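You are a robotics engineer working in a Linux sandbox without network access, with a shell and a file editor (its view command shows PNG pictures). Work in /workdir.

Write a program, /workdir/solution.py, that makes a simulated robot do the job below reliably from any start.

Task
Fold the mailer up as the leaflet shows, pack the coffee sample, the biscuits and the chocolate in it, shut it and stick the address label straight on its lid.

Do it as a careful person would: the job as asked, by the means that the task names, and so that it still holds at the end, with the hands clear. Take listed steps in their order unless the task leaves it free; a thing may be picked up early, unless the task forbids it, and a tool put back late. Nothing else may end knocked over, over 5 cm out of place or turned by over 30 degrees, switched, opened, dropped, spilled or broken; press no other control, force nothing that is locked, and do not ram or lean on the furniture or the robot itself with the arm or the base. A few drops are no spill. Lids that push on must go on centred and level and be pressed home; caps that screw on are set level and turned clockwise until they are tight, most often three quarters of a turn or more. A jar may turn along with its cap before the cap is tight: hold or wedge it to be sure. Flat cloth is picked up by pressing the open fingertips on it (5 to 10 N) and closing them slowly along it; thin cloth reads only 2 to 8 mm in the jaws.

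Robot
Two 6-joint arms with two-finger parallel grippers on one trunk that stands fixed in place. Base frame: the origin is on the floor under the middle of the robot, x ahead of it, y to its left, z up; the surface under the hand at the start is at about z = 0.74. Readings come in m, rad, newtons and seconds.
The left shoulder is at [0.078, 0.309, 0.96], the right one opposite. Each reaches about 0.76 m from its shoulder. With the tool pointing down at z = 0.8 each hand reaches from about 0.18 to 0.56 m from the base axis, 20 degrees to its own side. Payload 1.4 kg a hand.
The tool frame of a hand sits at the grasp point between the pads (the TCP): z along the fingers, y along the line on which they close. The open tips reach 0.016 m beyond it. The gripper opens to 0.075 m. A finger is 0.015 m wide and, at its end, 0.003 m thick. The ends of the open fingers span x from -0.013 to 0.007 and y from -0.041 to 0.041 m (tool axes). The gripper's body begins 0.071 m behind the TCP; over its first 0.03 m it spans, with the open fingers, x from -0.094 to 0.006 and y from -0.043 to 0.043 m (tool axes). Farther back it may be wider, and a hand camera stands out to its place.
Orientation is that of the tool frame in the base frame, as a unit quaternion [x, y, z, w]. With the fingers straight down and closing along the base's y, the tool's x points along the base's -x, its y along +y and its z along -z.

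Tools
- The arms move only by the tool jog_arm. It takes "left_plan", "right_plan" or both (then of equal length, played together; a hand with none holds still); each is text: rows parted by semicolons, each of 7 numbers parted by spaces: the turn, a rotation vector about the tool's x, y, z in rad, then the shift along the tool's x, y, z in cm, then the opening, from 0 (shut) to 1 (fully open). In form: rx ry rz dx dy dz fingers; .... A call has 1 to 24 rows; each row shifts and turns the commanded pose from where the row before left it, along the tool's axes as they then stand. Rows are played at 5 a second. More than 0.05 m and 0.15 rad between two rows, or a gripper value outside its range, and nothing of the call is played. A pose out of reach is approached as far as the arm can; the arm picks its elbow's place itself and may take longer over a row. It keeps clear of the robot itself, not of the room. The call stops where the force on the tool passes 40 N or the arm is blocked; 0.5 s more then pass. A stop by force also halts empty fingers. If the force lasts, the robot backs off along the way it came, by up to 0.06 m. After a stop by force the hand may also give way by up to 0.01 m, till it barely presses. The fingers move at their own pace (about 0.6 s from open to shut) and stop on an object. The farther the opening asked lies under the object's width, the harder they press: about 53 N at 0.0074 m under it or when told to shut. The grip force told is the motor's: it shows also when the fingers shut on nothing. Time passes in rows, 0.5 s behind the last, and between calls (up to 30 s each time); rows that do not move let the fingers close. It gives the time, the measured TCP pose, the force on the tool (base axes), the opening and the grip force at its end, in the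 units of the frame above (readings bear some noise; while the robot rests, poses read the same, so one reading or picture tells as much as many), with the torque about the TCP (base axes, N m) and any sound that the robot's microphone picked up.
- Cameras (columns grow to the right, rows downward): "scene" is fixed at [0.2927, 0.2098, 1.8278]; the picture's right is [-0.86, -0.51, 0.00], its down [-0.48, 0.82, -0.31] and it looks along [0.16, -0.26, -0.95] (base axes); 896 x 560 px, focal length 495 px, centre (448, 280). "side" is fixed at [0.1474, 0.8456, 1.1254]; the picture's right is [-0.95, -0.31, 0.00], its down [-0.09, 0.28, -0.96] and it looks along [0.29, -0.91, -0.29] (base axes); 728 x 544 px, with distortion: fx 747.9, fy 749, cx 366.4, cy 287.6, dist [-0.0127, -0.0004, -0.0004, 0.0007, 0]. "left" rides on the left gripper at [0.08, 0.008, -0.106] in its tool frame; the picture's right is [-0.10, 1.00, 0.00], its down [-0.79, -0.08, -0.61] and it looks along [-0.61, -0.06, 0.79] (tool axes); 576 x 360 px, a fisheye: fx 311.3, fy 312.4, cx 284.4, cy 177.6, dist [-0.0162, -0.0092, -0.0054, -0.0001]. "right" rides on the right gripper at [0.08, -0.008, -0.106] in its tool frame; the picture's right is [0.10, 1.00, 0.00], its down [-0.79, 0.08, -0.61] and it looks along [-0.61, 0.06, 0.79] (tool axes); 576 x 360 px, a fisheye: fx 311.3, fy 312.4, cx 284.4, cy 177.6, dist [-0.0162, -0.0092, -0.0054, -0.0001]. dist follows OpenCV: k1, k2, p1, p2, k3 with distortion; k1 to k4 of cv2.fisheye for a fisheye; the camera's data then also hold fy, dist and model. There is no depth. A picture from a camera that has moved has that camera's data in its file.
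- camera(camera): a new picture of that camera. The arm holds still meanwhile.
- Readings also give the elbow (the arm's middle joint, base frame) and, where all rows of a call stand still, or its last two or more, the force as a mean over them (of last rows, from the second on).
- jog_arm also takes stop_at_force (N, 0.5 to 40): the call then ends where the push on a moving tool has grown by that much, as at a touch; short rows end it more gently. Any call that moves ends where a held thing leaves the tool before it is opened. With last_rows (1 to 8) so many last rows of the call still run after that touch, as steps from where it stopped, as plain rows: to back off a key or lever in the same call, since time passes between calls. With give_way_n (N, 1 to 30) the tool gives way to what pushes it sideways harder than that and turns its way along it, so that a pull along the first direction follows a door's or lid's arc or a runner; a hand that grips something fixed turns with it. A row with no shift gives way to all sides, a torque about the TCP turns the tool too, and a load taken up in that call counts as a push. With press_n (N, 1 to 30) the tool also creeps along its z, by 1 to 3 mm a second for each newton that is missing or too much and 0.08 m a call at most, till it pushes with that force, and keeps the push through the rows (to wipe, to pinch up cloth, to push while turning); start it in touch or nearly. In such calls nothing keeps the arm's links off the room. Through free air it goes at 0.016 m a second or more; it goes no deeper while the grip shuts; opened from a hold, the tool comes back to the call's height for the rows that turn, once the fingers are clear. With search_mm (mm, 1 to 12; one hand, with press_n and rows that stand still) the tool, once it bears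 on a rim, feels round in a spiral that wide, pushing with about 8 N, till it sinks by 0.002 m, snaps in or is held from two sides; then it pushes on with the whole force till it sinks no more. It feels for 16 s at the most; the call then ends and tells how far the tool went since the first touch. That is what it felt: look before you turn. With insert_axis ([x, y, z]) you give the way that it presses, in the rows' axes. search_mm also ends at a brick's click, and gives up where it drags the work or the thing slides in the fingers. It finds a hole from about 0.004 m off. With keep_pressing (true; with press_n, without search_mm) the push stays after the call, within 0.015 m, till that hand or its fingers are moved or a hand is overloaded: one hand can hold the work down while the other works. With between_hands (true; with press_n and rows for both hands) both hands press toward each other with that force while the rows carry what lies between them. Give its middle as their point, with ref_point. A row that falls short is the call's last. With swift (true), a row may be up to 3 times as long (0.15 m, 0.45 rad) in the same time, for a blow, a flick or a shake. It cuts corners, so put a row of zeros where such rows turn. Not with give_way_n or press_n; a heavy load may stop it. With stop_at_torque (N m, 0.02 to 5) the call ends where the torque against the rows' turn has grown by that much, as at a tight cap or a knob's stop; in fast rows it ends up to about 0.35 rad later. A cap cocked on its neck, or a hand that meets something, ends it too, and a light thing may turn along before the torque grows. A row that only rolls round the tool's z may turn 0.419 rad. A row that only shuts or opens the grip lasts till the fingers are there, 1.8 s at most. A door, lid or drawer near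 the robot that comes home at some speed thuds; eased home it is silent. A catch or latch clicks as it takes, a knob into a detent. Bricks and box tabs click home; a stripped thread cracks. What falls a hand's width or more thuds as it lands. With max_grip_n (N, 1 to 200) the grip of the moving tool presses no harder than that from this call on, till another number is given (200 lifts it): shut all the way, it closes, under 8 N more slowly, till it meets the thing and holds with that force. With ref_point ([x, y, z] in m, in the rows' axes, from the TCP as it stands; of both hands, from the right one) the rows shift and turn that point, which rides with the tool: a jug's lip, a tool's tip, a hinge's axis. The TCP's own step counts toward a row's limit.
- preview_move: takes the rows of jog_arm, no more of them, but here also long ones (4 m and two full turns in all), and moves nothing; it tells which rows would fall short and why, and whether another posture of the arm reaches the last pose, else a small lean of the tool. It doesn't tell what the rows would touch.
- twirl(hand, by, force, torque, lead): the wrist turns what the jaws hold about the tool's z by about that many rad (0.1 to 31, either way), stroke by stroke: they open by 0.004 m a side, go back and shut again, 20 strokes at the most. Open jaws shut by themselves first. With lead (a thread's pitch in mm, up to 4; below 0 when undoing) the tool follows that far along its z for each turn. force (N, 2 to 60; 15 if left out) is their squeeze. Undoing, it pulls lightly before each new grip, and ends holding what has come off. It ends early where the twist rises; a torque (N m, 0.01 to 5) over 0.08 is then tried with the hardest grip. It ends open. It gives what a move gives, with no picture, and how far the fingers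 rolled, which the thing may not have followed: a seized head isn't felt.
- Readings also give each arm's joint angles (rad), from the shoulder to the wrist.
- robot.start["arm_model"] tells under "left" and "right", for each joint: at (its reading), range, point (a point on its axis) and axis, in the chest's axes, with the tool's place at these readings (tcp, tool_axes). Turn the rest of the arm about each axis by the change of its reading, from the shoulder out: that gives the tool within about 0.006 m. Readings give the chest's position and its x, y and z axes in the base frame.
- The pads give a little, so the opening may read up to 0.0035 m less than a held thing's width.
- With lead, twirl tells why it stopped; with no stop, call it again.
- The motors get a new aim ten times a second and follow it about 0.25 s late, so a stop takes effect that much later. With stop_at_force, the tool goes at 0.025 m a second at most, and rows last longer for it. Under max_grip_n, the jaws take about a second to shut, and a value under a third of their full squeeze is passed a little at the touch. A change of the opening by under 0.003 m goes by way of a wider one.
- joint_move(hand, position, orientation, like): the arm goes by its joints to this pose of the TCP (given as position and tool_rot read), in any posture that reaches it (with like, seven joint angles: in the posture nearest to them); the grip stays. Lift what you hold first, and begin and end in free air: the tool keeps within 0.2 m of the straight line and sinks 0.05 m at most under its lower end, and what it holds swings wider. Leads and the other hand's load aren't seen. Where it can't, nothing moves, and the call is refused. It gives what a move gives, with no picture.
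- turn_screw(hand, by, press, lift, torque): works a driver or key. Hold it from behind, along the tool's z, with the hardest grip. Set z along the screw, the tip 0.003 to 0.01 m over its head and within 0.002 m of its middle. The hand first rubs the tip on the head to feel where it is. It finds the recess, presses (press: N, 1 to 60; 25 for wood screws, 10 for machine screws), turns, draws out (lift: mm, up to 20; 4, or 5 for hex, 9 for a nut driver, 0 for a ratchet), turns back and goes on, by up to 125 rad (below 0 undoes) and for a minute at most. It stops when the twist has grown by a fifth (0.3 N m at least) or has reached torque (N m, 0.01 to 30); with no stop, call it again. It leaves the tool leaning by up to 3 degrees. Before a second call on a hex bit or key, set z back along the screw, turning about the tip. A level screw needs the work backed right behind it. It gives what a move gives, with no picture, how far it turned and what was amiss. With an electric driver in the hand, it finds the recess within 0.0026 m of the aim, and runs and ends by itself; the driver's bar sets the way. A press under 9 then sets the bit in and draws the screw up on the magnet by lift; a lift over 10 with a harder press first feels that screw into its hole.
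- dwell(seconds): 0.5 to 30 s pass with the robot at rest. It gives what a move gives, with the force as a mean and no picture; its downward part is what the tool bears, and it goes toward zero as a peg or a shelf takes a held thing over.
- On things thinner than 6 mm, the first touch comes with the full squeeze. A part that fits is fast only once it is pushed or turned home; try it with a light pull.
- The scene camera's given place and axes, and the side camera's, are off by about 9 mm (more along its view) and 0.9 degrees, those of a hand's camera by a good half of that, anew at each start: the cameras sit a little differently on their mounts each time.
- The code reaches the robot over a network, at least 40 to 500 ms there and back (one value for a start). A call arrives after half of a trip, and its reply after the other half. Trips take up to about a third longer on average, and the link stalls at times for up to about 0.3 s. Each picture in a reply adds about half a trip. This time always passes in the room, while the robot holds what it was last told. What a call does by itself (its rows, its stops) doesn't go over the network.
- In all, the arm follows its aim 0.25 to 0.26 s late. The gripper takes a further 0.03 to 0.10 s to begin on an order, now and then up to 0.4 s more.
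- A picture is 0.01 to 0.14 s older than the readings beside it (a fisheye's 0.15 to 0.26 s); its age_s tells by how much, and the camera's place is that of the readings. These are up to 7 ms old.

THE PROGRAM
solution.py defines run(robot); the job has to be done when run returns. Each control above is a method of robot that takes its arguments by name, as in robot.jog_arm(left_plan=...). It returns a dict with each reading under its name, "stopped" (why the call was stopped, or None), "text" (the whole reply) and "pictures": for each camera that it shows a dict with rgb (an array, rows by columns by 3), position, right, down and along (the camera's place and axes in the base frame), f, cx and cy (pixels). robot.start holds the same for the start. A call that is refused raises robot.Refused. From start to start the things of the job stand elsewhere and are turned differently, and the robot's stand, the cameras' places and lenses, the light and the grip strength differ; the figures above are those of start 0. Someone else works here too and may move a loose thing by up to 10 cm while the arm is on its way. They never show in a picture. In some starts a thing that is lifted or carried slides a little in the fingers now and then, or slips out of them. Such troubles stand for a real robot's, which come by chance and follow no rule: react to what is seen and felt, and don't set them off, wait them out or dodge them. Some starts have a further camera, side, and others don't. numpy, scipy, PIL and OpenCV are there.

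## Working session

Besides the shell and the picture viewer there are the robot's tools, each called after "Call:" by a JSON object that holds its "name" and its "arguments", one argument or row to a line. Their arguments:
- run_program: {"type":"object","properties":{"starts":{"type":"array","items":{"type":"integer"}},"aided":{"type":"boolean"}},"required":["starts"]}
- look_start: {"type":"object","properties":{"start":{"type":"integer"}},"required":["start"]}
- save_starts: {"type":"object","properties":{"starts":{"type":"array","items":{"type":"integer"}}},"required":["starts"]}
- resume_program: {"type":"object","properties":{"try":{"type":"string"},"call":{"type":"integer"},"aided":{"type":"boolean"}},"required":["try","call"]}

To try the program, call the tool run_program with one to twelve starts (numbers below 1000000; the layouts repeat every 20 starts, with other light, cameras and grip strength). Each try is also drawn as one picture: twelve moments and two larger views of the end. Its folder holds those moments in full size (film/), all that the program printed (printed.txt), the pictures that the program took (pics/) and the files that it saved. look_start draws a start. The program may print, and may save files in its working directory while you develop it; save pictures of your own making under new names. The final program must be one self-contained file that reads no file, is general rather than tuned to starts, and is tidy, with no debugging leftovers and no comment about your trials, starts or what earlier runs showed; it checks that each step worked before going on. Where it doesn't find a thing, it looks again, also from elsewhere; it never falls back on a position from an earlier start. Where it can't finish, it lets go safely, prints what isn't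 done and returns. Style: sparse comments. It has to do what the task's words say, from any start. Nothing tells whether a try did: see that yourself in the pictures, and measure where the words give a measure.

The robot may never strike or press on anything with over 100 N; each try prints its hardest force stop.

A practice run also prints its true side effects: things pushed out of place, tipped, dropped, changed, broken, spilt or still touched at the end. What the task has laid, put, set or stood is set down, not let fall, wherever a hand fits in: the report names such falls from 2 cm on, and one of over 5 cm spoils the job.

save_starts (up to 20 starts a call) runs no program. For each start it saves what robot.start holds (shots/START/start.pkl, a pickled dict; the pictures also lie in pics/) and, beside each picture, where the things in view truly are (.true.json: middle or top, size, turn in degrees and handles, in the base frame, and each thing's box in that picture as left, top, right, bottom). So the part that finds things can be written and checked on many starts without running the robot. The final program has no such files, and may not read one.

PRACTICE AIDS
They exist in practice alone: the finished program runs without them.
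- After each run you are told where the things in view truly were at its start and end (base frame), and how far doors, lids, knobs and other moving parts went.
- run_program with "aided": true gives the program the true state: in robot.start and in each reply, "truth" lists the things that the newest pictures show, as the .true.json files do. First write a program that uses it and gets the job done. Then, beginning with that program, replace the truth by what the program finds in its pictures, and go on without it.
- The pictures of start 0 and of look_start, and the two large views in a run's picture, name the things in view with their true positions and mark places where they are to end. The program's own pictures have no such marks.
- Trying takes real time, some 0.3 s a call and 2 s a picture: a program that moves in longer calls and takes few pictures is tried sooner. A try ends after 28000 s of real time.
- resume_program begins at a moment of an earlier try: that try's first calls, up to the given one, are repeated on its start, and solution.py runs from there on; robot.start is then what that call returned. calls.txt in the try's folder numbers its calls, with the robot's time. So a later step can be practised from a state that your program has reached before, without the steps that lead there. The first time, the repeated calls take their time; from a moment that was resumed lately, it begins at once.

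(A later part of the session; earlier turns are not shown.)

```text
truly, at the start (base frame, m): mailer middle [0.329, -0.136, 0.741], turned -84.0 degrees; coffee sample middle [0.438, 0.277, 0.756], turned -78.0 degrees; mailer inside top [0.333, -0.135, 0.743], turned -84.0 degrees; biscuits middle [0.533, 0.286, 0.756], turned -87.0 degrees; chocolate middle [0.623, 0.305, 0.756], turned -79.0 degrees; address label middle [0.425, -0.427, 0.815], turned -112.0 degrees; mailer left inner wall middle [0.307, 0.069, 0.741], turned to 0.0 degrees (shut 90.0, open 0.0); mailer left wall top middle [0.311, 0.031, 0.741], turned to 0.0 degrees (shut 90.0, open 0.0); mailer left outer wall middle [0.316, -0.008, 0.741], turned to -0.0 degrees (shut 90.0, open 0.0); mailer front wall middle [0.236, -0.146, 0.741], turned to 0.0 degrees (shut 90.0, open 0.0); mailer left back ear middle [0.41, -0.01, 0.741], turned to 0.0 degrees (shut 90.0, open 0.0); mailer left front ear middle [0.224, -0.03, 0.741], turned to -0.0 degrees (shut 90.0, open 0.0); mailer back wall middle [0.423, -0.126, 0.741], turned to -0.0 degrees (shut 90.0, open 0.0); mailer right outer wall middle [0.343, -0.264, 0.741], turned to -0.0 degrees (shut 90.0, open 0.0); mailer right front ear middle [0.249, -0.261, 0.741], turned to -0.0 degrees (shut 90.0, open 0.0); mailer right back ear middle [0.434, -0.242, 0.741], turned to 0.0 degrees (shut 90.0, open 0.0)
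truly, at the end (base frame, m): mailer middle [0.403, -0.034, 0.742], turned -92.0 degrees; coffee sample middle [0.438, 0.277, 0.756], turned -78.0 degrees; mailer inside top [0.407, -0.034, 0.743], turned -92.0 degrees; biscuits middle [0.533, 0.286, 0.756], turned -87.0 degrees; chocolate middle [0.623, 0.305, 0.756], turned -79.0 degrees; address label middle [0.386, -0.462, 0.768], turned 158.0 degrees; mailer right inner wall middle [0.401, -0.121, 0.779], turned to 105.5 degrees (shut 90.0, open 0.0); mailer right outer wall middle [0.4, -0.127, 0.777], turned to 89.8 degrees (shut 90.0, open 0.0); mailer right back ear middle [0.437, -0.125, 0.778], turned to 89.5 degrees (shut 90.0, open 0.0); mailer right wall top middle [0.4, -0.124, 0.813], turned to 74.7 degrees (shut 90.0, open 0.0); mailer right front ear middle [0.366, -0.123, 0.777], turned to 89.5 degrees (shut 90.0, open 0.0); mailer right lid wing middle [0.464, -0.144, 0.869], turned to 0.0 degrees (shut 90.0, open 0.0); mailer back wall middle [0.466, -0.035, 0.777], turned to 84.0 degrees (shut 90.0, open 0.0); mailer front wall middle [0.342, -0.032, 0.777], turned to 86.7 degrees (shut 90.0, open 0.0); mailer lid middle [0.467, -0.036, 0.87], turned to 8.4 degrees (shut 90.0, open 0.0); mailer left inner wall middle [0.405, 0.053, 0.778], turned to 91.3 degrees (shut 90.0, open 0.0)
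truly, parts that move: mailer left inner wall turns from 90 (shut) to 0 (open) degrees: 0 at the start, 0 to 102.7 on the way, 91.3 at the end; mailer left wall top turns from 90 (shut) to 0 (open) degrees: 0 at the start, 0 to 91.9 on the way, 88.1 at the end; mailer left outer wall turns from 90 (shut) to 0 (open) degrees: -0 at the start, -0 to 90.3 on the way, 89.6 at the end; mailer front wall turns from 90 (shut) to 0 (open) degrees: 0 at the start, 0 to 161.7 on the way, 86.7 at the end; mailer left back ear turns from 90 (shut) to 0 (open) degrees: 0 at the start, 0 to 172 on the way, 89.5 at the end; mailer left front ear turns from 90 (shut) to 0 (open) degrees: -0 at the start, -78.9 to 160.9 on the way, 89.5 at the end; mailer back wall turns from 90 (shut) to 0 (open) degrees: -0 at the start, -0.1 to 92.3 on the way, 84 at the end; mailer right outer wall turns from 90 (shut) to 0 (open) degrees: -0 at the start, -0 to 90.3 on the way, 89.8 at the end
CRASH

start 77: the program ran to its end; ended at 1355 s after 1259 calls; force stops 0; side effects: none; picture: runs/087_start77/film.png
truly, at the start (base frame, m): mailer middle [0.341, -0.033, 0.741], turned -101.0 degrees; coffee sample middle [0.593, 0.288, 0.756], turned 88.0 degrees; mailer inside top [0.345, -0.034, 0.743], turned -101.0 degrees; biscuits middle [0.499, 0.303, 0.756], turned 79.0 degrees; chocolate middle [0.407, 0.305, 0.756], turned 87.0 degrees; address label middle [0.436, -0.362, 0.815], turned -101.0 degrees; mailer right outer wall middle [0.317, -0.16, 0.741], turned to -0.0 degrees (shut 90.0, open 0.0); mailer right wall top middle [0.309, -0.198, 0.741], turned to 0.0 degrees (shut 90.0, open 0.0); mailer right front ear middle [0.228, -0.129, 0.741], turned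 to -0.0 degrees (shut 90.0, open 0.0); mailer right back ear middle [0.41, -0.165, 0.741], turned to 0.0 degrees (shut 90.0, open 0.0); mailer front wall middle [0.249, -0.015, 0.741], turned to 0.0 degrees (shut 90.0, open 0.0); mailer right inner wall middle [0.302, -0.235, 0.741], turned to 0.0 degrees (shut 90.0, open 0.0); mailer back wall middle [0.434, -0.051, 0.741], turned to -0.0 degrees (shut 90.0, open 0.0); mailer right lid wing middle [0.505, -0.175, 0.741], turned to 0.0 degrees (shut 90.0, open 0.0); mailer lid middle [0.525, -0.069, 0.741], turned to -0.0 degrees (shut 90.0, open 0.0); mailer left outer wall middle [0.366, 0.094, 0.741], turned to -0.0 degrees (shut 90.0, open 0.0)
truly, at the end (base frame, m): mailer middle [0.374, -0.033, 0.741], turned -99.0 degrees; coffee sample middle [0.372, -0.031, 0.783], turned -98.0 degrees; mailer inside top [0.378, -0.034, 0.743], turned -99.0 degrees; biscuits middle [0.373, -0.025, 0.751], turned -98.0 degrees; chocolate middle [0.372, -0.026, 0.767], turned -98.0 degrees; address label middle [0.385, -0.034, 0.812], turned -99.0 degrees; label feeder middle [0.476, -0.37, 0.777], turned -101.0 degrees; mailer right wall top middle [0.36, -0.123, 0.813], turned to 82.5 degrees (shut 90.0, open 0.0); gift goods board middle [0.5, 0.298, 0.744], turned 84.0 degrees; green t-shirt middle [0.502, 0.583, 0.784]; mailer right outer wall middle [0.359, -0.126, 0.777], turned to 89.7 degrees (shut 90.0, open 0.0); mailer right front ear middle [0.328, -0.117, 0.775], turned to 89.5 degrees (shut 90.0, open 0.0); mailer right inner wall middle [0.36, -0.119, 0.778], turned to 96.8 degrees (shut 90.0, open 0.0); mailer right lid wing middle [0.365, -0.112, 0.784], turned to 96.7 degrees (shut 90.0, open 0.0);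 mailer right back ear middle [0.392, -0.128, 0.776], turned to 89.5 degrees (shut 90.0, open 0.0); mailer left wall top middle [0.388, 0.056, 0.813], turned to 81.7 degrees (shut 90.0, open 0.0)
truly, parts that move: mailer right outer wall turns from 90 (shut) to 0 (open) degrees: -0 at the start, -2.6 to 90.3 on the way, 89.7 at the end; mailer right wall top turns from 90 (shut) to 0 (open) degrees: 0 at the start, 0 to 86.6 on the way, 82.5 at the end; mailer right front ear turns from 90 (shut) to 0 (open) degrees: -0 at the start, -78.4 to 157.8 on the way, 89.5 at the end; mailer right back ear turns from 90 (shut) to 0 (open) degrees: 0 at the start, 0 to 172 on the way, 89.5 at the end; mailer front wall turns from 90 (shut) to 0 (open) degrees: 0 at the start, 0 to 161.4 on the way, 91.1 at the end; mailer right inner wall turns from 90 (shut) to 0 (open) degrees: 0 at the start, 0 to 110.6 on the way, 96.8 at the end; mailer back wall turns from 90 (shut) to 0 (open) degrees: -0 at the start, -0 to 92.3 on the way, 89.4 at the end; mailer right lid wing turns from 90 (shut) to 0 (open) degrees: 0 at the start, 0 to 172 on the way, 96.7 at the end

start 62: the program ran to its end; ended at 1806 s after 1622 calls; force stops 2, the hardest at 40 N; side effects: none; picture: runs/087_start62/film.png
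truly, at the start (base frame, m): mailer middle [0.31, -0.223, 0.741], turned -116.0 degrees; coffee sample middle [0.422, 0.21, 0.756], turned -101.0 degrees; mailer inside top [0.314, -0.225, 0.743], turned -116.0 degrees; biscuits middle [0.513, 0.182, 0.756], turned -110.0 degrees; chocolate middle [0.603, 0.166, 0.756], turned -102.0 degrees; address label middle [0.403, -0.541, 0.815], turned -65.0 degrees; mailer back wall middle [0.395, -0.265, 0.741], turned to -0.0 degrees (shut 90.0, open 0.0); green t-shirt middle [0.453, 0.433, 0.784]; mailer front wall middle [0.225, -0.182, 0.741], turned to 0.0 degrees (shut 90.0, open 0.0); mailer right outer wall middle [0.253, -0.339, 0.741], turned to -0.0 degrees (shut 90.0, open 0.0); mailer right back ear middle [0.342, -0.369, 0.741], turned to 0.0 degrees (shut 90.0, open 0.0); mailer right front ear middle [0.175, -0.287, 0.741], turned to -0.0 degrees (shut 90.0, open 0.0); mailer left outer wall middle [0.367, -0.108, 0.741], turned to -0.0 degrees (shut 90.0, open 0.0); mailer right wall top middle [0.236, -0.374, 0.741], turned to 0.0 degrees (shut 90.0, open 0.0); mailer left back ear middle [0.445, -0.16, 0.741], turned to 0.0 degrees (shut 90.0, open 0.0); mailer left front ear middle [0.277, -0.078, 0.741], turned to -0.0 degrees (shut 90.0, open 0.0)
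truly, at the end (base frame, m): mailer middle [0.377, 0.036, 0.741], turned -69.0 degrees; coffee sample middle [0.376, 0.041, 0.751], turned 112.0 degrees; mailer inside top [0.381, 0.037, 0.743], turned -69.0 degrees; biscuits middle [0.378, 0.04, 0.768], turned 110.0 degrees; chocolate middle [0.377, 0.04, 0.784], turned 109.0 degrees; address label middle [0.403, -0.541, 0.815], turned -65.0 degrees; green t-shirt middle [0.453, 0.434, 0.784]; label feeder middle [0.44, -0.524, 0.777], turned -65.0 degrees; mailer left wall top middle [0.345, 0.12, 0.813], turned to 85.8 degrees (shut 90.0, open 0.0); mailer left lid wing middle [0.351, 0.112, 0.825], turned to 93.4 degrees (shut 90.0, open 0.0); mailer left back ear middle [0.378, 0.133, 0.778], turned to 89.5 degrees (shut 90.0, open 0.0); mailer left outer wall middle [0.343, 0.123, 0.777], turned to 89.6 degrees (shut 90.0, open 0.0); mailer left inner wall middle [0.346, 0.116, 0.778], turned to 93.6 degrees (shut 90.0, open 0.0); mailer left front ear middle [0.315, 0.108, 0.775], turned to 89.5 degrees (shut 90.0, open 0.0); gift goods board middle [0.522, 0.21, 0.744], turned -112.0 degrees; mailer lid middle [0.395, 0.042, 0.846], turned to 58.7 degrees (shut 90.0, open 0.0)
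truly, parts that move: mailer back wall turns from 90 (shut) to 0 (open) degrees: -0 at the start, -0.5 to 92.3 on the way, 85 at the end; mailer front wall turns from 90 (shut) to 0 (open) degrees: 0 at the start, 0 to 161.5 on the way, 91.1 at the end; mailer right outer wall turns from 90 (shut) to 0 (open) degrees: -0 at the start, -1.7 to 90.4 on the way, 89.6 at the end; mailer right back ear turns from 90 (shut) to 0 (open) degrees: 0 at the start, 0 to 172 on the way, 89.7 at the end; mailer right front ear turns from 90 (shut) to 0 (open) degrees: -0 at the start, -78.7 to 159.9 on the way, 89.5 at the end; mailer left outer wall turns from 90 (shut) to 0 (open) degrees: -0 at the start, -0.1 to 90.4 on the way, 89.6 at the end; mailer right wall top turns from 90 (shut) to 0 (open) degrees: 0 at the start, 0 to 89.6 on the way, 87.1 at the end; mailer left back ear turns from 90 (shut) to 0 (open) degrees: 0 at the start, 0 to 172 on the way, 89.5 at the end
CRASH

start 73: the program ran to its end; ended at 1390 s after 1531 calls; force stops 0; side effects: none; picture: runs/087_start73/film.png
truly, at the start (base frame, m): mailer middle [0.343, -0.146, 0.741], turned -64.0 degrees; coffee sample middle [0.652, 0.213, 0.756], turned 88.0 degrees; mailer inside top [0.347, -0.144, 0.743], turned -64.0 degrees; biscuits middle [0.558, 0.226, 0.756], turned 79.0 degrees; chocolate middle [0.465, 0.228, 0.756], turned 87.0 degrees; address label middle [0.461, -0.471, 0.815], turned -87.0 degrees; mailer front wall middle [0.258, -0.187, 0.741], turned to 0.0 degrees (shut 90.0, open 0.0); mailer right outer wall middle [0.399, -0.262, 0.741], turned to -0.0 degrees (shut 90.0, open 0.0); mailer back wall middle [0.428, -0.105, 0.741], turned to -0.0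 degrees (shut 90.0, open 0.0); mailer right front ear middle [0.31, -0.292, 0.741], turned to -0.0 degrees (shut 90.0, open 0.0); green t-shirt middle [0.453, 0.483, 0.784]; mailer right back ear middle [0.478, -0.21, 0.741], turned to 0.0 degrees (shut 90.0, open 0.0); mailer right wall top middle [0.416, -0.297, 0.741], turned to 0.0 degrees (shut 90.0, open 0.0); mailer left outer wall middle [0.287, -0.03, 0.741], turned to -0.0 degrees (shut 90.0, open 0.0); mailer left front ear middle [0.208, -0.082, 0.741], turned to -0.0 degrees (shut 90.0, open 0.0); mailer left back ear middle [0.376, -0.001, 0.741], turned to 0.0 degrees (shut 90.0, open 0.0)
truly, at the end (base frame, m): mailer middle [0.371, -0.04, 0.741], turned -95.0 degrees; coffee sample middle [0.371, -0.043, 0.783], turned -95.0 degrees; mailer inside top [0.375, -0.041, 0.743], turned -95.0 degrees; biscuits middle [0.37, -0.036, 0.751], turned -94.0 degrees; chocolate middle [0.372, -0.04, 0.767], turned -94.0 degrees; address label middle [0.38, -0.043, 0.812], turned -95.0 degrees; green t-shirt middle [0.453, 0.483, 0.784]; label feeder middle [0.501, -0.469, 0.777], turned -87.0 degrees; mailer right wall top middle [0.364, -0.13, 0.813], turned to 80.2 degrees (shut 90.0, open 0.0); mailer right front ear middle [0.332, -0.128, 0.775], turned to 89.5 degrees (shut 90.0, open 0.0); mailer right outer wall middle [0.363, -0.133, 0.777], turned to 89.7 degrees (shut 90.0, open 0.0); mailer right inner wall middle [0.364, -0.126, 0.779], turned to 99.1 degrees (shut 90.0, open 0.0); mailer right lid wing middle [0.368, -0.121, 0.784], turned to 93.9 degrees (shut 90.0, open 0.0); mailer right back ear middle [0.396, -0.133, 0.776], turned to 89.5 degrees (shut 90.0, open 0.0); mailer left wall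 top middle [0.378, 0.05, 0.813], turned to 78.8 degrees (shut 90.0, open 0.0); gift goods board middle [0.557, 0.222, 0.744], turned 84.0 degrees
truly, parts that move: mailer front wall turns from 90 (shut) to 0 (open) degrees: 0 at the start, 0 to 161.8 on the way, 91.1 at the end; mailer right outer wall turns from 90 (shut) to 0 (open) degrees: -0 at the start, -0.3 to 90.3 on the way, 89.7 at the end; mailer back wall turns from 90 (shut) to 0 (open) degrees: -0 at the start, -0.5 to 92.3 on the way, 89.4 at the end; mailer right front ear turns from 90 (shut) to 0 (open) degrees: -0 at the start, -78.9 to 161.9 on the way, 89.5 at the end; mailer right back ear turns from 90 (shut) to 0 (open) degrees: 0 at the start, 0 to 172 on the way, 89.5 at the end; mailer right wall top turns from 90 (shut) to 0 (open) degrees: 0 at the start, -0.1 to 98.3 on the way, 80.2 at the end; mailer left outer wall turns from 90 (shut) to 0 (open) degrees: -0 at the start, -0 to 90.3 on the way, 89.7 at the end; mailer left front ear turns from 90 (shut) to 0 (open) degrees: -0 at the start, -78.9 to 159.4 on the way, 89.5 at the end

start 74: the program ran to its end; ended at 1382 s after 1409 calls; force stops 0; side effects: none; picture: runs/087_start74/film.png
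truly, at the start (base frame, m): mailer middle [0.398, -0.143, 0.741], turned -81.0 degrees; coffee sample middle [0.58, 0.14, 0.756], turned 4.0 degrees; mailer inside top [0.401, -0.143, 0.743], turned -81.0 degrees; biscuits middle [0.583, 0.235, 0.756], turned -5.0 degrees; chocolate middle [0.575, 0.327, 0.756], turned 3.0 degrees; address label middle [0.495, -0.467, 0.815], turned -77.0 degrees; mailer front wall middle [0.305, -0.159, 0.741], turned to 0.0 degrees (shut 90.0, open 0.0); mailer left front ear middle [0.287, -0.044, 0.741], turned to -0.0 degrees (shut 90.0, open 0.0); mailer left outer wall middle [0.376, -0.016, 0.741], turned to -0.0 degrees (shut 90.0, open 0.0); mailer right front ear middle [0.325, -0.273, 0.741], turned to -0.0 degrees (shut 90.0, open 0.0); mailer left wall top middle [0.37, 0.022, 0.741], turned to 0.0 degrees (shut 90.0, open 0.0); mailer right outer wall middle [0.419, -0.271, 0.741], turned to -0.0 degrees (shut 90.0, open 0.0); mailer back wall middle [0.491, -0.128, 0.741], turned to -0.0 degrees (shut 90.0, open 0.0); mailer left inner wall middle [0.364, 0.06, 0.741], turned to 0.0 degrees (shut 90.0, open 0.0); mailer left back ear middle [0.47, -0.013, 0.741], turned to 0.0 degrees (shut 90.0, open 0.0); green t-shirt middle [0.503, 0.533, 0.784]
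truly, at the end (base frame, m): mailer middle [0.376, -0.029, 0.741], turned -95.0 degrees; coffee sample middle [0.378, -0.035, 0.751], turned -93.0 degrees; mailer inside top [0.38, -0.03, 0.743], turned -95.0 degrees; biscuits middle [0.376, -0.027, 0.768], turned -94.0 degrees; chocolate middle [0.38, -0.03, 0.784], turned -94.0 degrees; address label middle [0.386, -0.032, 0.812], turned -94.0 degrees; green t-shirt middle [0.503, 0.533, 0.784]; label feeder middle [0.535, -0.458, 0.777], turned -77.0 degrees; mailer right wall top middle [0.368, -0.119, 0.813], turned to 79.3 degrees (shut 90.0, open 0.0); mailer right front ear middle [0.337, -0.116, 0.775], turned to 89.5 degrees (shut 90.0, open 0.0); mailer right outer wall middle [0.368, -0.122, 0.777], turned to 89.7 degrees (shut 90.0, open 0.0); mailer right inner wall middle [0.369, -0.115, 0.779], turned to 100.1 degrees (shut 90.0, open 0.0); mailer right lid wing middle [0.373, -0.109, 0.784], turned to 93.8 degrees (shut 90.0, open 0.0); mailer right back ear middle [0.401, -0.122, 0.776], turned to 89.5 degrees (shut 90.0, open 0.0); mailer left wall top middle [0.384, 0.061, 0.813], turned to 80.3 degrees (shut 90.0, open 0.0); mailer left front ear middle [0.352, 0.063, 0.775], turned to 89.5 degrees (shut 90.0, open 0.0)
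truly, parts that move: mailer front wall turns from 90 (shut) to 0 (open) degrees: 0 at the start, 0 to 161.4 on the way, 91.1 at the end; mailer left front ear turns from 90 (shut) to 0 (open) degrees: -0 at the start, -78.4 to 160.4 on the way, 89.5 at the end; mailer left outer wall turns from 90 (shut) to 0 (open) degrees: -0 at the start, -0 to 90.3 on the way, 89.7 at the end; mailer right front ear turns from 90 (shut) to 0 (open) degrees: -0 at the start, -78.4 to 156.2 on the way, 89.5 at the end; mailer left wall top turns from 90 (shut) to 0 (open) degrees: 0 at the start, 0 to 85.3 on the way, 80.3 at the end; mailer right outer wall turns from 90 (shut) to 0 (open) degrees: -0 at the start, -0.1 to 90.3 on the way, 89.7 at the end; mailer back wall turns from 90 (shut) to 0 (open) degrees: -0 at the start, -0 to 92.3 on the way, 89.4 at the end; mailer left inner wall turns from 90 (shut) to 0 (open) degrees: 0 at the start, 0 to 110.7 on the way, 99 at the end

start 78: the program ran to its end; ended at 1118 s after 1267 calls; force stops 1, the hardest at 40 N; side effects: gift board was pushed out of place; picture: runs/087_start78/film.png
truly, at the start (base frame, m): mailer middle [0.405, -0.13, 0.741], turned -111.0 degrees; coffee sample middle [0.736, 0.199, 0.756], turned 79.0 degrees; mailer inside top [0.409, -0.132, 0.743], turned -111.0 degrees; biscuits middle [0.645, 0.228, 0.756], turned 70.0 degrees; chocolate middle [0.554, 0.245, 0.756], turned 78.0 degrees; address label middle [0.475, -0.491, 0.815], turned -107.0 degrees; mailer right outer wall middle [0.359, -0.251, 0.741], turned to -0.0 degrees (shut 90.0, open 0.0); mailer right front ear middle [0.277, -0.206, 0.741], turned to -0.0 degrees (shut 90.0, open 0.0);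 mailer front wall middle [0.317, -0.097, 0.741], turned to 0.0 degrees (shut 90.0, open 0.0); mailer right wall top middle [0.345, -0.287, 0.741], turned to 0.0 degrees (shut 90.0, open 0.0); mailer right back ear middle [0.451, -0.272, 0.741], turned to 0.0 degrees (shut 90.0, open 0.0); mailer back wall middle [0.494, -0.164, 0.741], turned to -0.0 degrees (shut 90.0, open 0.0); mailer right inner wall middle [0.332, -0.323, 0.741], turned to 0.0 degrees (shut 90.0, open 0.0); mailer left front ear middle [0.359, 0.012, 0.741], turned to -0.0 degrees (shut 90.0, open 0.0); mailer left outer wall middle [0.451, -0.01, 0.741], turned to -0.0 degrees (shut 90.0, open 0.0); mailer left back ear middle [0.533, -0.054, 0.741], turned to 0.0 degrees (shut 90.0, open 0.0)
truly, at the end (base frame, m): mailer middle [0.245, -0.169, 0.741], turned -104.0 degrees; coffee sample middle [0.52, 0.239, 0.756], turned 79.0 degrees; mailer inside top [0.249, -0.17, 0.743], turned -104.0 degrees; biscuits middle [0.246, -0.162, 0.767], turned -107.0 degrees; chocolate middle [0.246, -0.16, 0.751], turned -104.0 degrees; address label middle [0.475, -0.491, 0.815], turned -107.0 degrees; mailer right lid wing middle [0.253, -0.282, 0.86], turned to 0.2 degrees (shut 90.0, open 0.0); mailer right wall top middle [0.223, -0.256, 0.813], turned to 78.6 degrees (shut 90.0, open 0.0); mailer tuck flap middle [0.231, -0.165, 0.934], turned to 1.4 degrees (shut 90.0, open 0.0); mailer right back ear middle [0.259, -0.265, 0.778], turned to 89.5 degrees (shut 90.0, open 0.0); mailer lid middle [0.279, -0.177, 0.86], turned to 39.9 degrees (shut 90.0, open 0.0); mailer right outer wall middle [0.222, -0.259, 0.777], turned to 89.7 degrees (shut 90.0, open 0.0); mailer right inner wall middle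 [0.224, -0.252, 0.779], turned to 100.7 degrees (shut 90.0, open 0.0); mailer right front ear middle [0.189, -0.247, 0.777], turned to 89.5 degrees (shut 90.0, open 0.0); mailer back wall middle [0.306, -0.184, 0.777], turned to 83.5 degrees (shut 90.0, open 0.0); mailer front wall middle [0.186, -0.154, 0.777], turned to 86.3 degrees (shut 90.0, open 0.0)
truly, parts that move: mailer right outer wall turns from 90 (shut) to 0 (open) degrees: -0 at the start, -0.4 to 90.4 on the way, 89.7 at the end; mailer right front ear turns from 90 (shut) to 0 (open) degrees: -0 at the start, -78.9 to 157.3 on the way, 89.5 at the end; mailer front wall turns from 90 (shut) to 0 (open) degrees: 0 at the start, 0 to 161.7 on the way, 86.3 at the end; mailer right wall top turns from 90 (shut) to 0 (open) degrees: 0 at the start, 0 to 87.5 on the way, 78.6 at the end; mailer right back ear turns from 90 (shut) to 0 (open) degrees: 0 at the start, 0 to 172 on the way, 89.5 at the end; mailer back wall turns from 90 (shut) to 0 (open) degrees: -0 at the start, -0 to 92.3 on the way, 83.5 at the end; mailer right inner wall turns from 90 (shut) to 0 (open) degrees: 0 at the start, 0 to 110.4 on the way, 100.7 at the end; mailer left front ear turns from 90 (shut) to 0 (open) degrees: -0 at the start, -78.9 to 158.6 on the way, 89.5 at the end
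CRASH
```

```bash
cd /workdir; ls runs | tail -15; grep "probe \(held\|bent\|in\|home\)" runs/087_*/dbg.txt | cut -c1-220
```

```text
086_start56
086_start58
086_start59
087_start126
087_start135
087_start61
087_start62
087_start63
087_start64
087_start69
087_start70
087_start73
087_start74
087_start77
087_start78
runs/087_start126/dbg.txt:[1140]    probe held [-1.5 -1.3] lid=44 tuck=82
runs/087_start126/dbg.txt:[1144]    probe bent [ 2.5 -1.3] lid=57 tuck=115 front=90
runs/087_start126/dbg.txt:[1148]    probe in [ 3.5 -2.3] lid=69 tuck=115
runs/087_start126/dbg.txt:[1151]    probe home [ 3.5 -1.3] lid=99 tuck=80
runs/087_start61/dbg.txt:[1054]    probe held [-0.2 -0.9] lid=45 tuck=82
runs/087_start61/dbg.txt:[1058]    probe bent [ 0.8 -0.8] lid=58 tuck=113 front=86
runs/087_start61/dbg.txt:[1062]    probe in [ 0.8 -0.8] lid=71 tuck=115
runs/087_start61/dbg.txt:[1065]    probe home [ 0.8 -0.8] lid=99 tuck=80
runs/087_start62/dbg.txt:[1253]    probe held [-0.4  0.5] lid=37 tuck=90
runs/087_start62/dbg.txt:[1257]    probe bent [-0.4  0.5] lid=48 tuck=125
runs/087_start62/dbg.txt:[1261]    probe in [-0.4  0.5] lid=54 tuck=130
runs/087_start62/dbg.txt:[1264]    probe home [-1.4  0.5] lid=41 tuck=129
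runs/087_start62/dbg.txt:[1311]    probe held [0.3 0.7] lid=83 tuck=64
runs/087_start62/dbg.txt:[1315]    probe bent [ 5.9 -1.8] lid=82 tuck=68 front=88
runs/087_start62/dbg.txt:[1319]    probe in [ 5.9 -1.8] lid=85 tuck=66
runs/087_start62/dbg.txt:[1322]    probe home [ 6.9 -2. ] lid=92 tuck=34
runs/087_start62/dbg.txt:[1386]    probe held [ 2.2 -1. ] lid=88 tuck=53
runs/087_start62/dbg.txt:[1390]    probe bent [ 6.8 -3.3] lid=84 tuck=70 front=91
runs/087_start62/dbg.txt:[1394]    probe in [ 7.7 -3.6] lid=85 tuck=65
runs/087_start62/dbg.txt:[1397]    probe home [ 7.7 -3.6] lid=92 tuck=30
runs/087_start62/dbg.txt:[1452]    probe held [ 2.2 -0.9] lid=88 tuck=48
runs/087_start62/dbg.txt:[1456]    probe bent [ 7.  -2.4] lid=87 tuck=61 front=91
runs/087_start62/dbg.txt:[1460]    probe in [ 7.  -2.4] lid=90 tuck=44
runs/087_start62/dbg.txt:[1463]    probe home [ 7.9 -2.7] lid=92 tuck=32
runs/087_start62/dbg.txt:[1528]    probe held [6.8 0.4] lid=88 tuck=48
runs/087_start62/dbg.txt:[1532]    probe bent [7.8 0.1] lid=87 tuck=60 front=91
runs/087_start62/dbg.txt:[1536]    probe in [7.8 0.1] lid=91 tuck=39
runs/087_start62/dbg.txt:[1539]    probe home [9.1 0.7] lid=92 tuck=34
runs/087_start62/dbg.txt:[1591]    probe held [ 7.7 -0.9] lid=88 tuck=49
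runs/087_start62/dbg.txt:[1595]    probe bent [ 8.6 -1.2] lid=86 tuck=64 front=91
runs/087_start62/dbg.txt:[1599]    probe in [ 8.6 -1.2] lid=90 tuck=48
runs/087_start62/dbg.txt:[1602]    probe home [ 9.6 -1.6] lid=92 tuck=31
runs/087_start63/dbg.txt:[1130]    probe held [ 0.  -0.5] lid=44 tuck=83
runs/087_start63/dbg.txt:[1134]    probe bent [ 2.  -1.6] lid=59 tuck=114 front=87
runs/087_start63/dbg.txt:[1138]    probe in [ 4.  -1.6] lid=71 tuck=114
runs/087_start63/dbg.txt:[1141]    probe home [ 5.  -1.7] lid=99 tuck=80
runs/087_start64/dbg.txt:[1161]    probe held [-1.1  0.2] lid=44 tuck=79
runs/087_start64/dbg.txt:[1165]    probe bent [-1.1  0.2] lid=56 tuck=111 front=86
runs/087_start64/dbg.txt:[1169]    probe in [-1.1  0.2] lid=72 tuck=114
runs/087_start64/dbg.txt:[1172]    probe home [-1.1  0.2] lid=99 tuck=80
runs/087_start69/dbg.txt:[1149]    probe held [-0.1 -0. ] lid=48 tuck=79
runs/087_start69/dbg.txt:[1153]    probe bent [ 3.9 -0.2] lid=65 tuck=97 front=91
runs/087_start69/dbg.txt:[1157]    probe in [ 4.9 -0.2] lid=69 tuck=114
runs/087_start69/dbg.txt:[1160]    probe home [ 3.9 -0.2] lid=98 tuck=81
runs/087_start70/dbg.txt:[1156]    probe held [-4.1 -0.3] lid=44 tuck=87
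runs/087_start70/dbg.txt:[1160]    probe bent [-0.1 -0.4] lid=58 tuck=118 front=90
runs/087_start70/dbg.txt:[1164]    probe in [ 0.9 -0.4] lid=66 tuck=123
runs/087_start70/dbg.txt:[1167]    probe home [-1.1 -0.4] lid=75 tuck=109
runs/087_start70/dbg.txt:[1209]    probe held [-3.7  1.3] lid=82 tuck=66
runs/087_start70/dbg.txt:[1213]    probe bent [1.3 2.2] lid=77 tuck=80 front=90
runs/087_start70/dbg.txt:[1217]    probe in [5.4 4. ] lid=80 tuck=78
runs/087_start70/dbg.txt:[1220]    probe home [5.4 4. ] lid=91 tuck=39
runs/087_start70/dbg.txt:[1280]    probe held [-1.9  1. ] lid=81 tuck=61
runs/087_start70/dbg.txt:[1284]    probe bent [5.  3.4] lid=77 tuck=82 front=91
runs/087_start70/dbg.txt:[1288]    probe in [5.  3.4] lid=80 tuck=76
runs/087_start70/dbg.txt:[1291]    probe home [6.  3.4] lid=91 tuck=40
runs/087_start70/dbg.txt:[1343]    probe held [-1.8  0.6] lid=82 tuck=60
runs/087_start70/dbg.txt:[1347]    probe bent [5.  3.2] lid=78 tuck=80 front=91
runs/087_start70/dbg.txt:[1351]    probe in [6.  3.3] lid=81 tuck=75
runs/087_start70/dbg.txt:[1354]    probe home [7.  3.3] lid=91 tuck=39
runs/087_start70/dbg.txt:[1417]    probe held [-1.2  1. ] lid=80 tuck=63
runs/087_start70/dbg.txt:[1421]    probe bent [8.7 2.3] lid=78 tuck=81 front=91
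runs/087_start70/dbg.txt:[1425]    probe in [9.7 2.4] lid=81 tuck=76
runs/087_start70/dbg.txt:[1428]    probe home [9.8 1.4] lid=91 tuck=39
runs/087_start70/dbg.txt:[1472]    probe held [-1.3  0.8] lid=81 tuck=65
runs/087_start70/dbg.txt:[1476]    probe bent [6.6 2.3] lid=78 tuck=81 front=91
runs/087_start70/dbg.txt:[1480]    probe in [9.7 1.9] lid=82 tuck=73
runs/087_start70/dbg.txt:[1483]    probe home [9.7 1.9] lid=91 tuck=40
runs/087_start73/dbg.txt:[1300]    probe held [-0.4  0.2] lid=44 tuck=83
runs/087_start73/dbg.txt:[1304]    probe bent [-0.4  0.2] lid=57 tuck=115 front=84
runs/087_start73/dbg.txt:[1308]    probe in [-0.4  0.2] lid=72 tuck=119
runs/087_start73/dbg.txt:[1311]    probe home [-0.4  0.2] lid=99 tuck=80
runs/087_start74/dbg.txt:[1170]    probe held [-4.3 -1.2] lid=46 tuck=81
runs/087_start74/dbg.txt:[1174]    probe bent [-3.3 -1.2] lid=58 tuck=114 front=87
runs/087_start74/dbg.txt:[1178]    probe in [ 0.8 -2.1] lid=70 tuck=111
runs/087_start74/dbg.txt:[1181]    probe home [-1.2 -2.2] lid=99 tuck=80
runs/087_start77/dbg.txt:[1031]    probe held [-1.1 -0.6] lid=39 tuck=86
runs/087_start77/dbg.txt:[1035]    probe bent [ 1.9 -0.8] lid=56 tuck=114 front=89
runs/087_start77/dbg.txt:[1039]    probe in [ 2.8 -1.8] lid=70 tuck=115
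runs/087_start77/dbg.txt:[1042]    probe home [ 3.9 -0.8] lid=99 tuck=80
```

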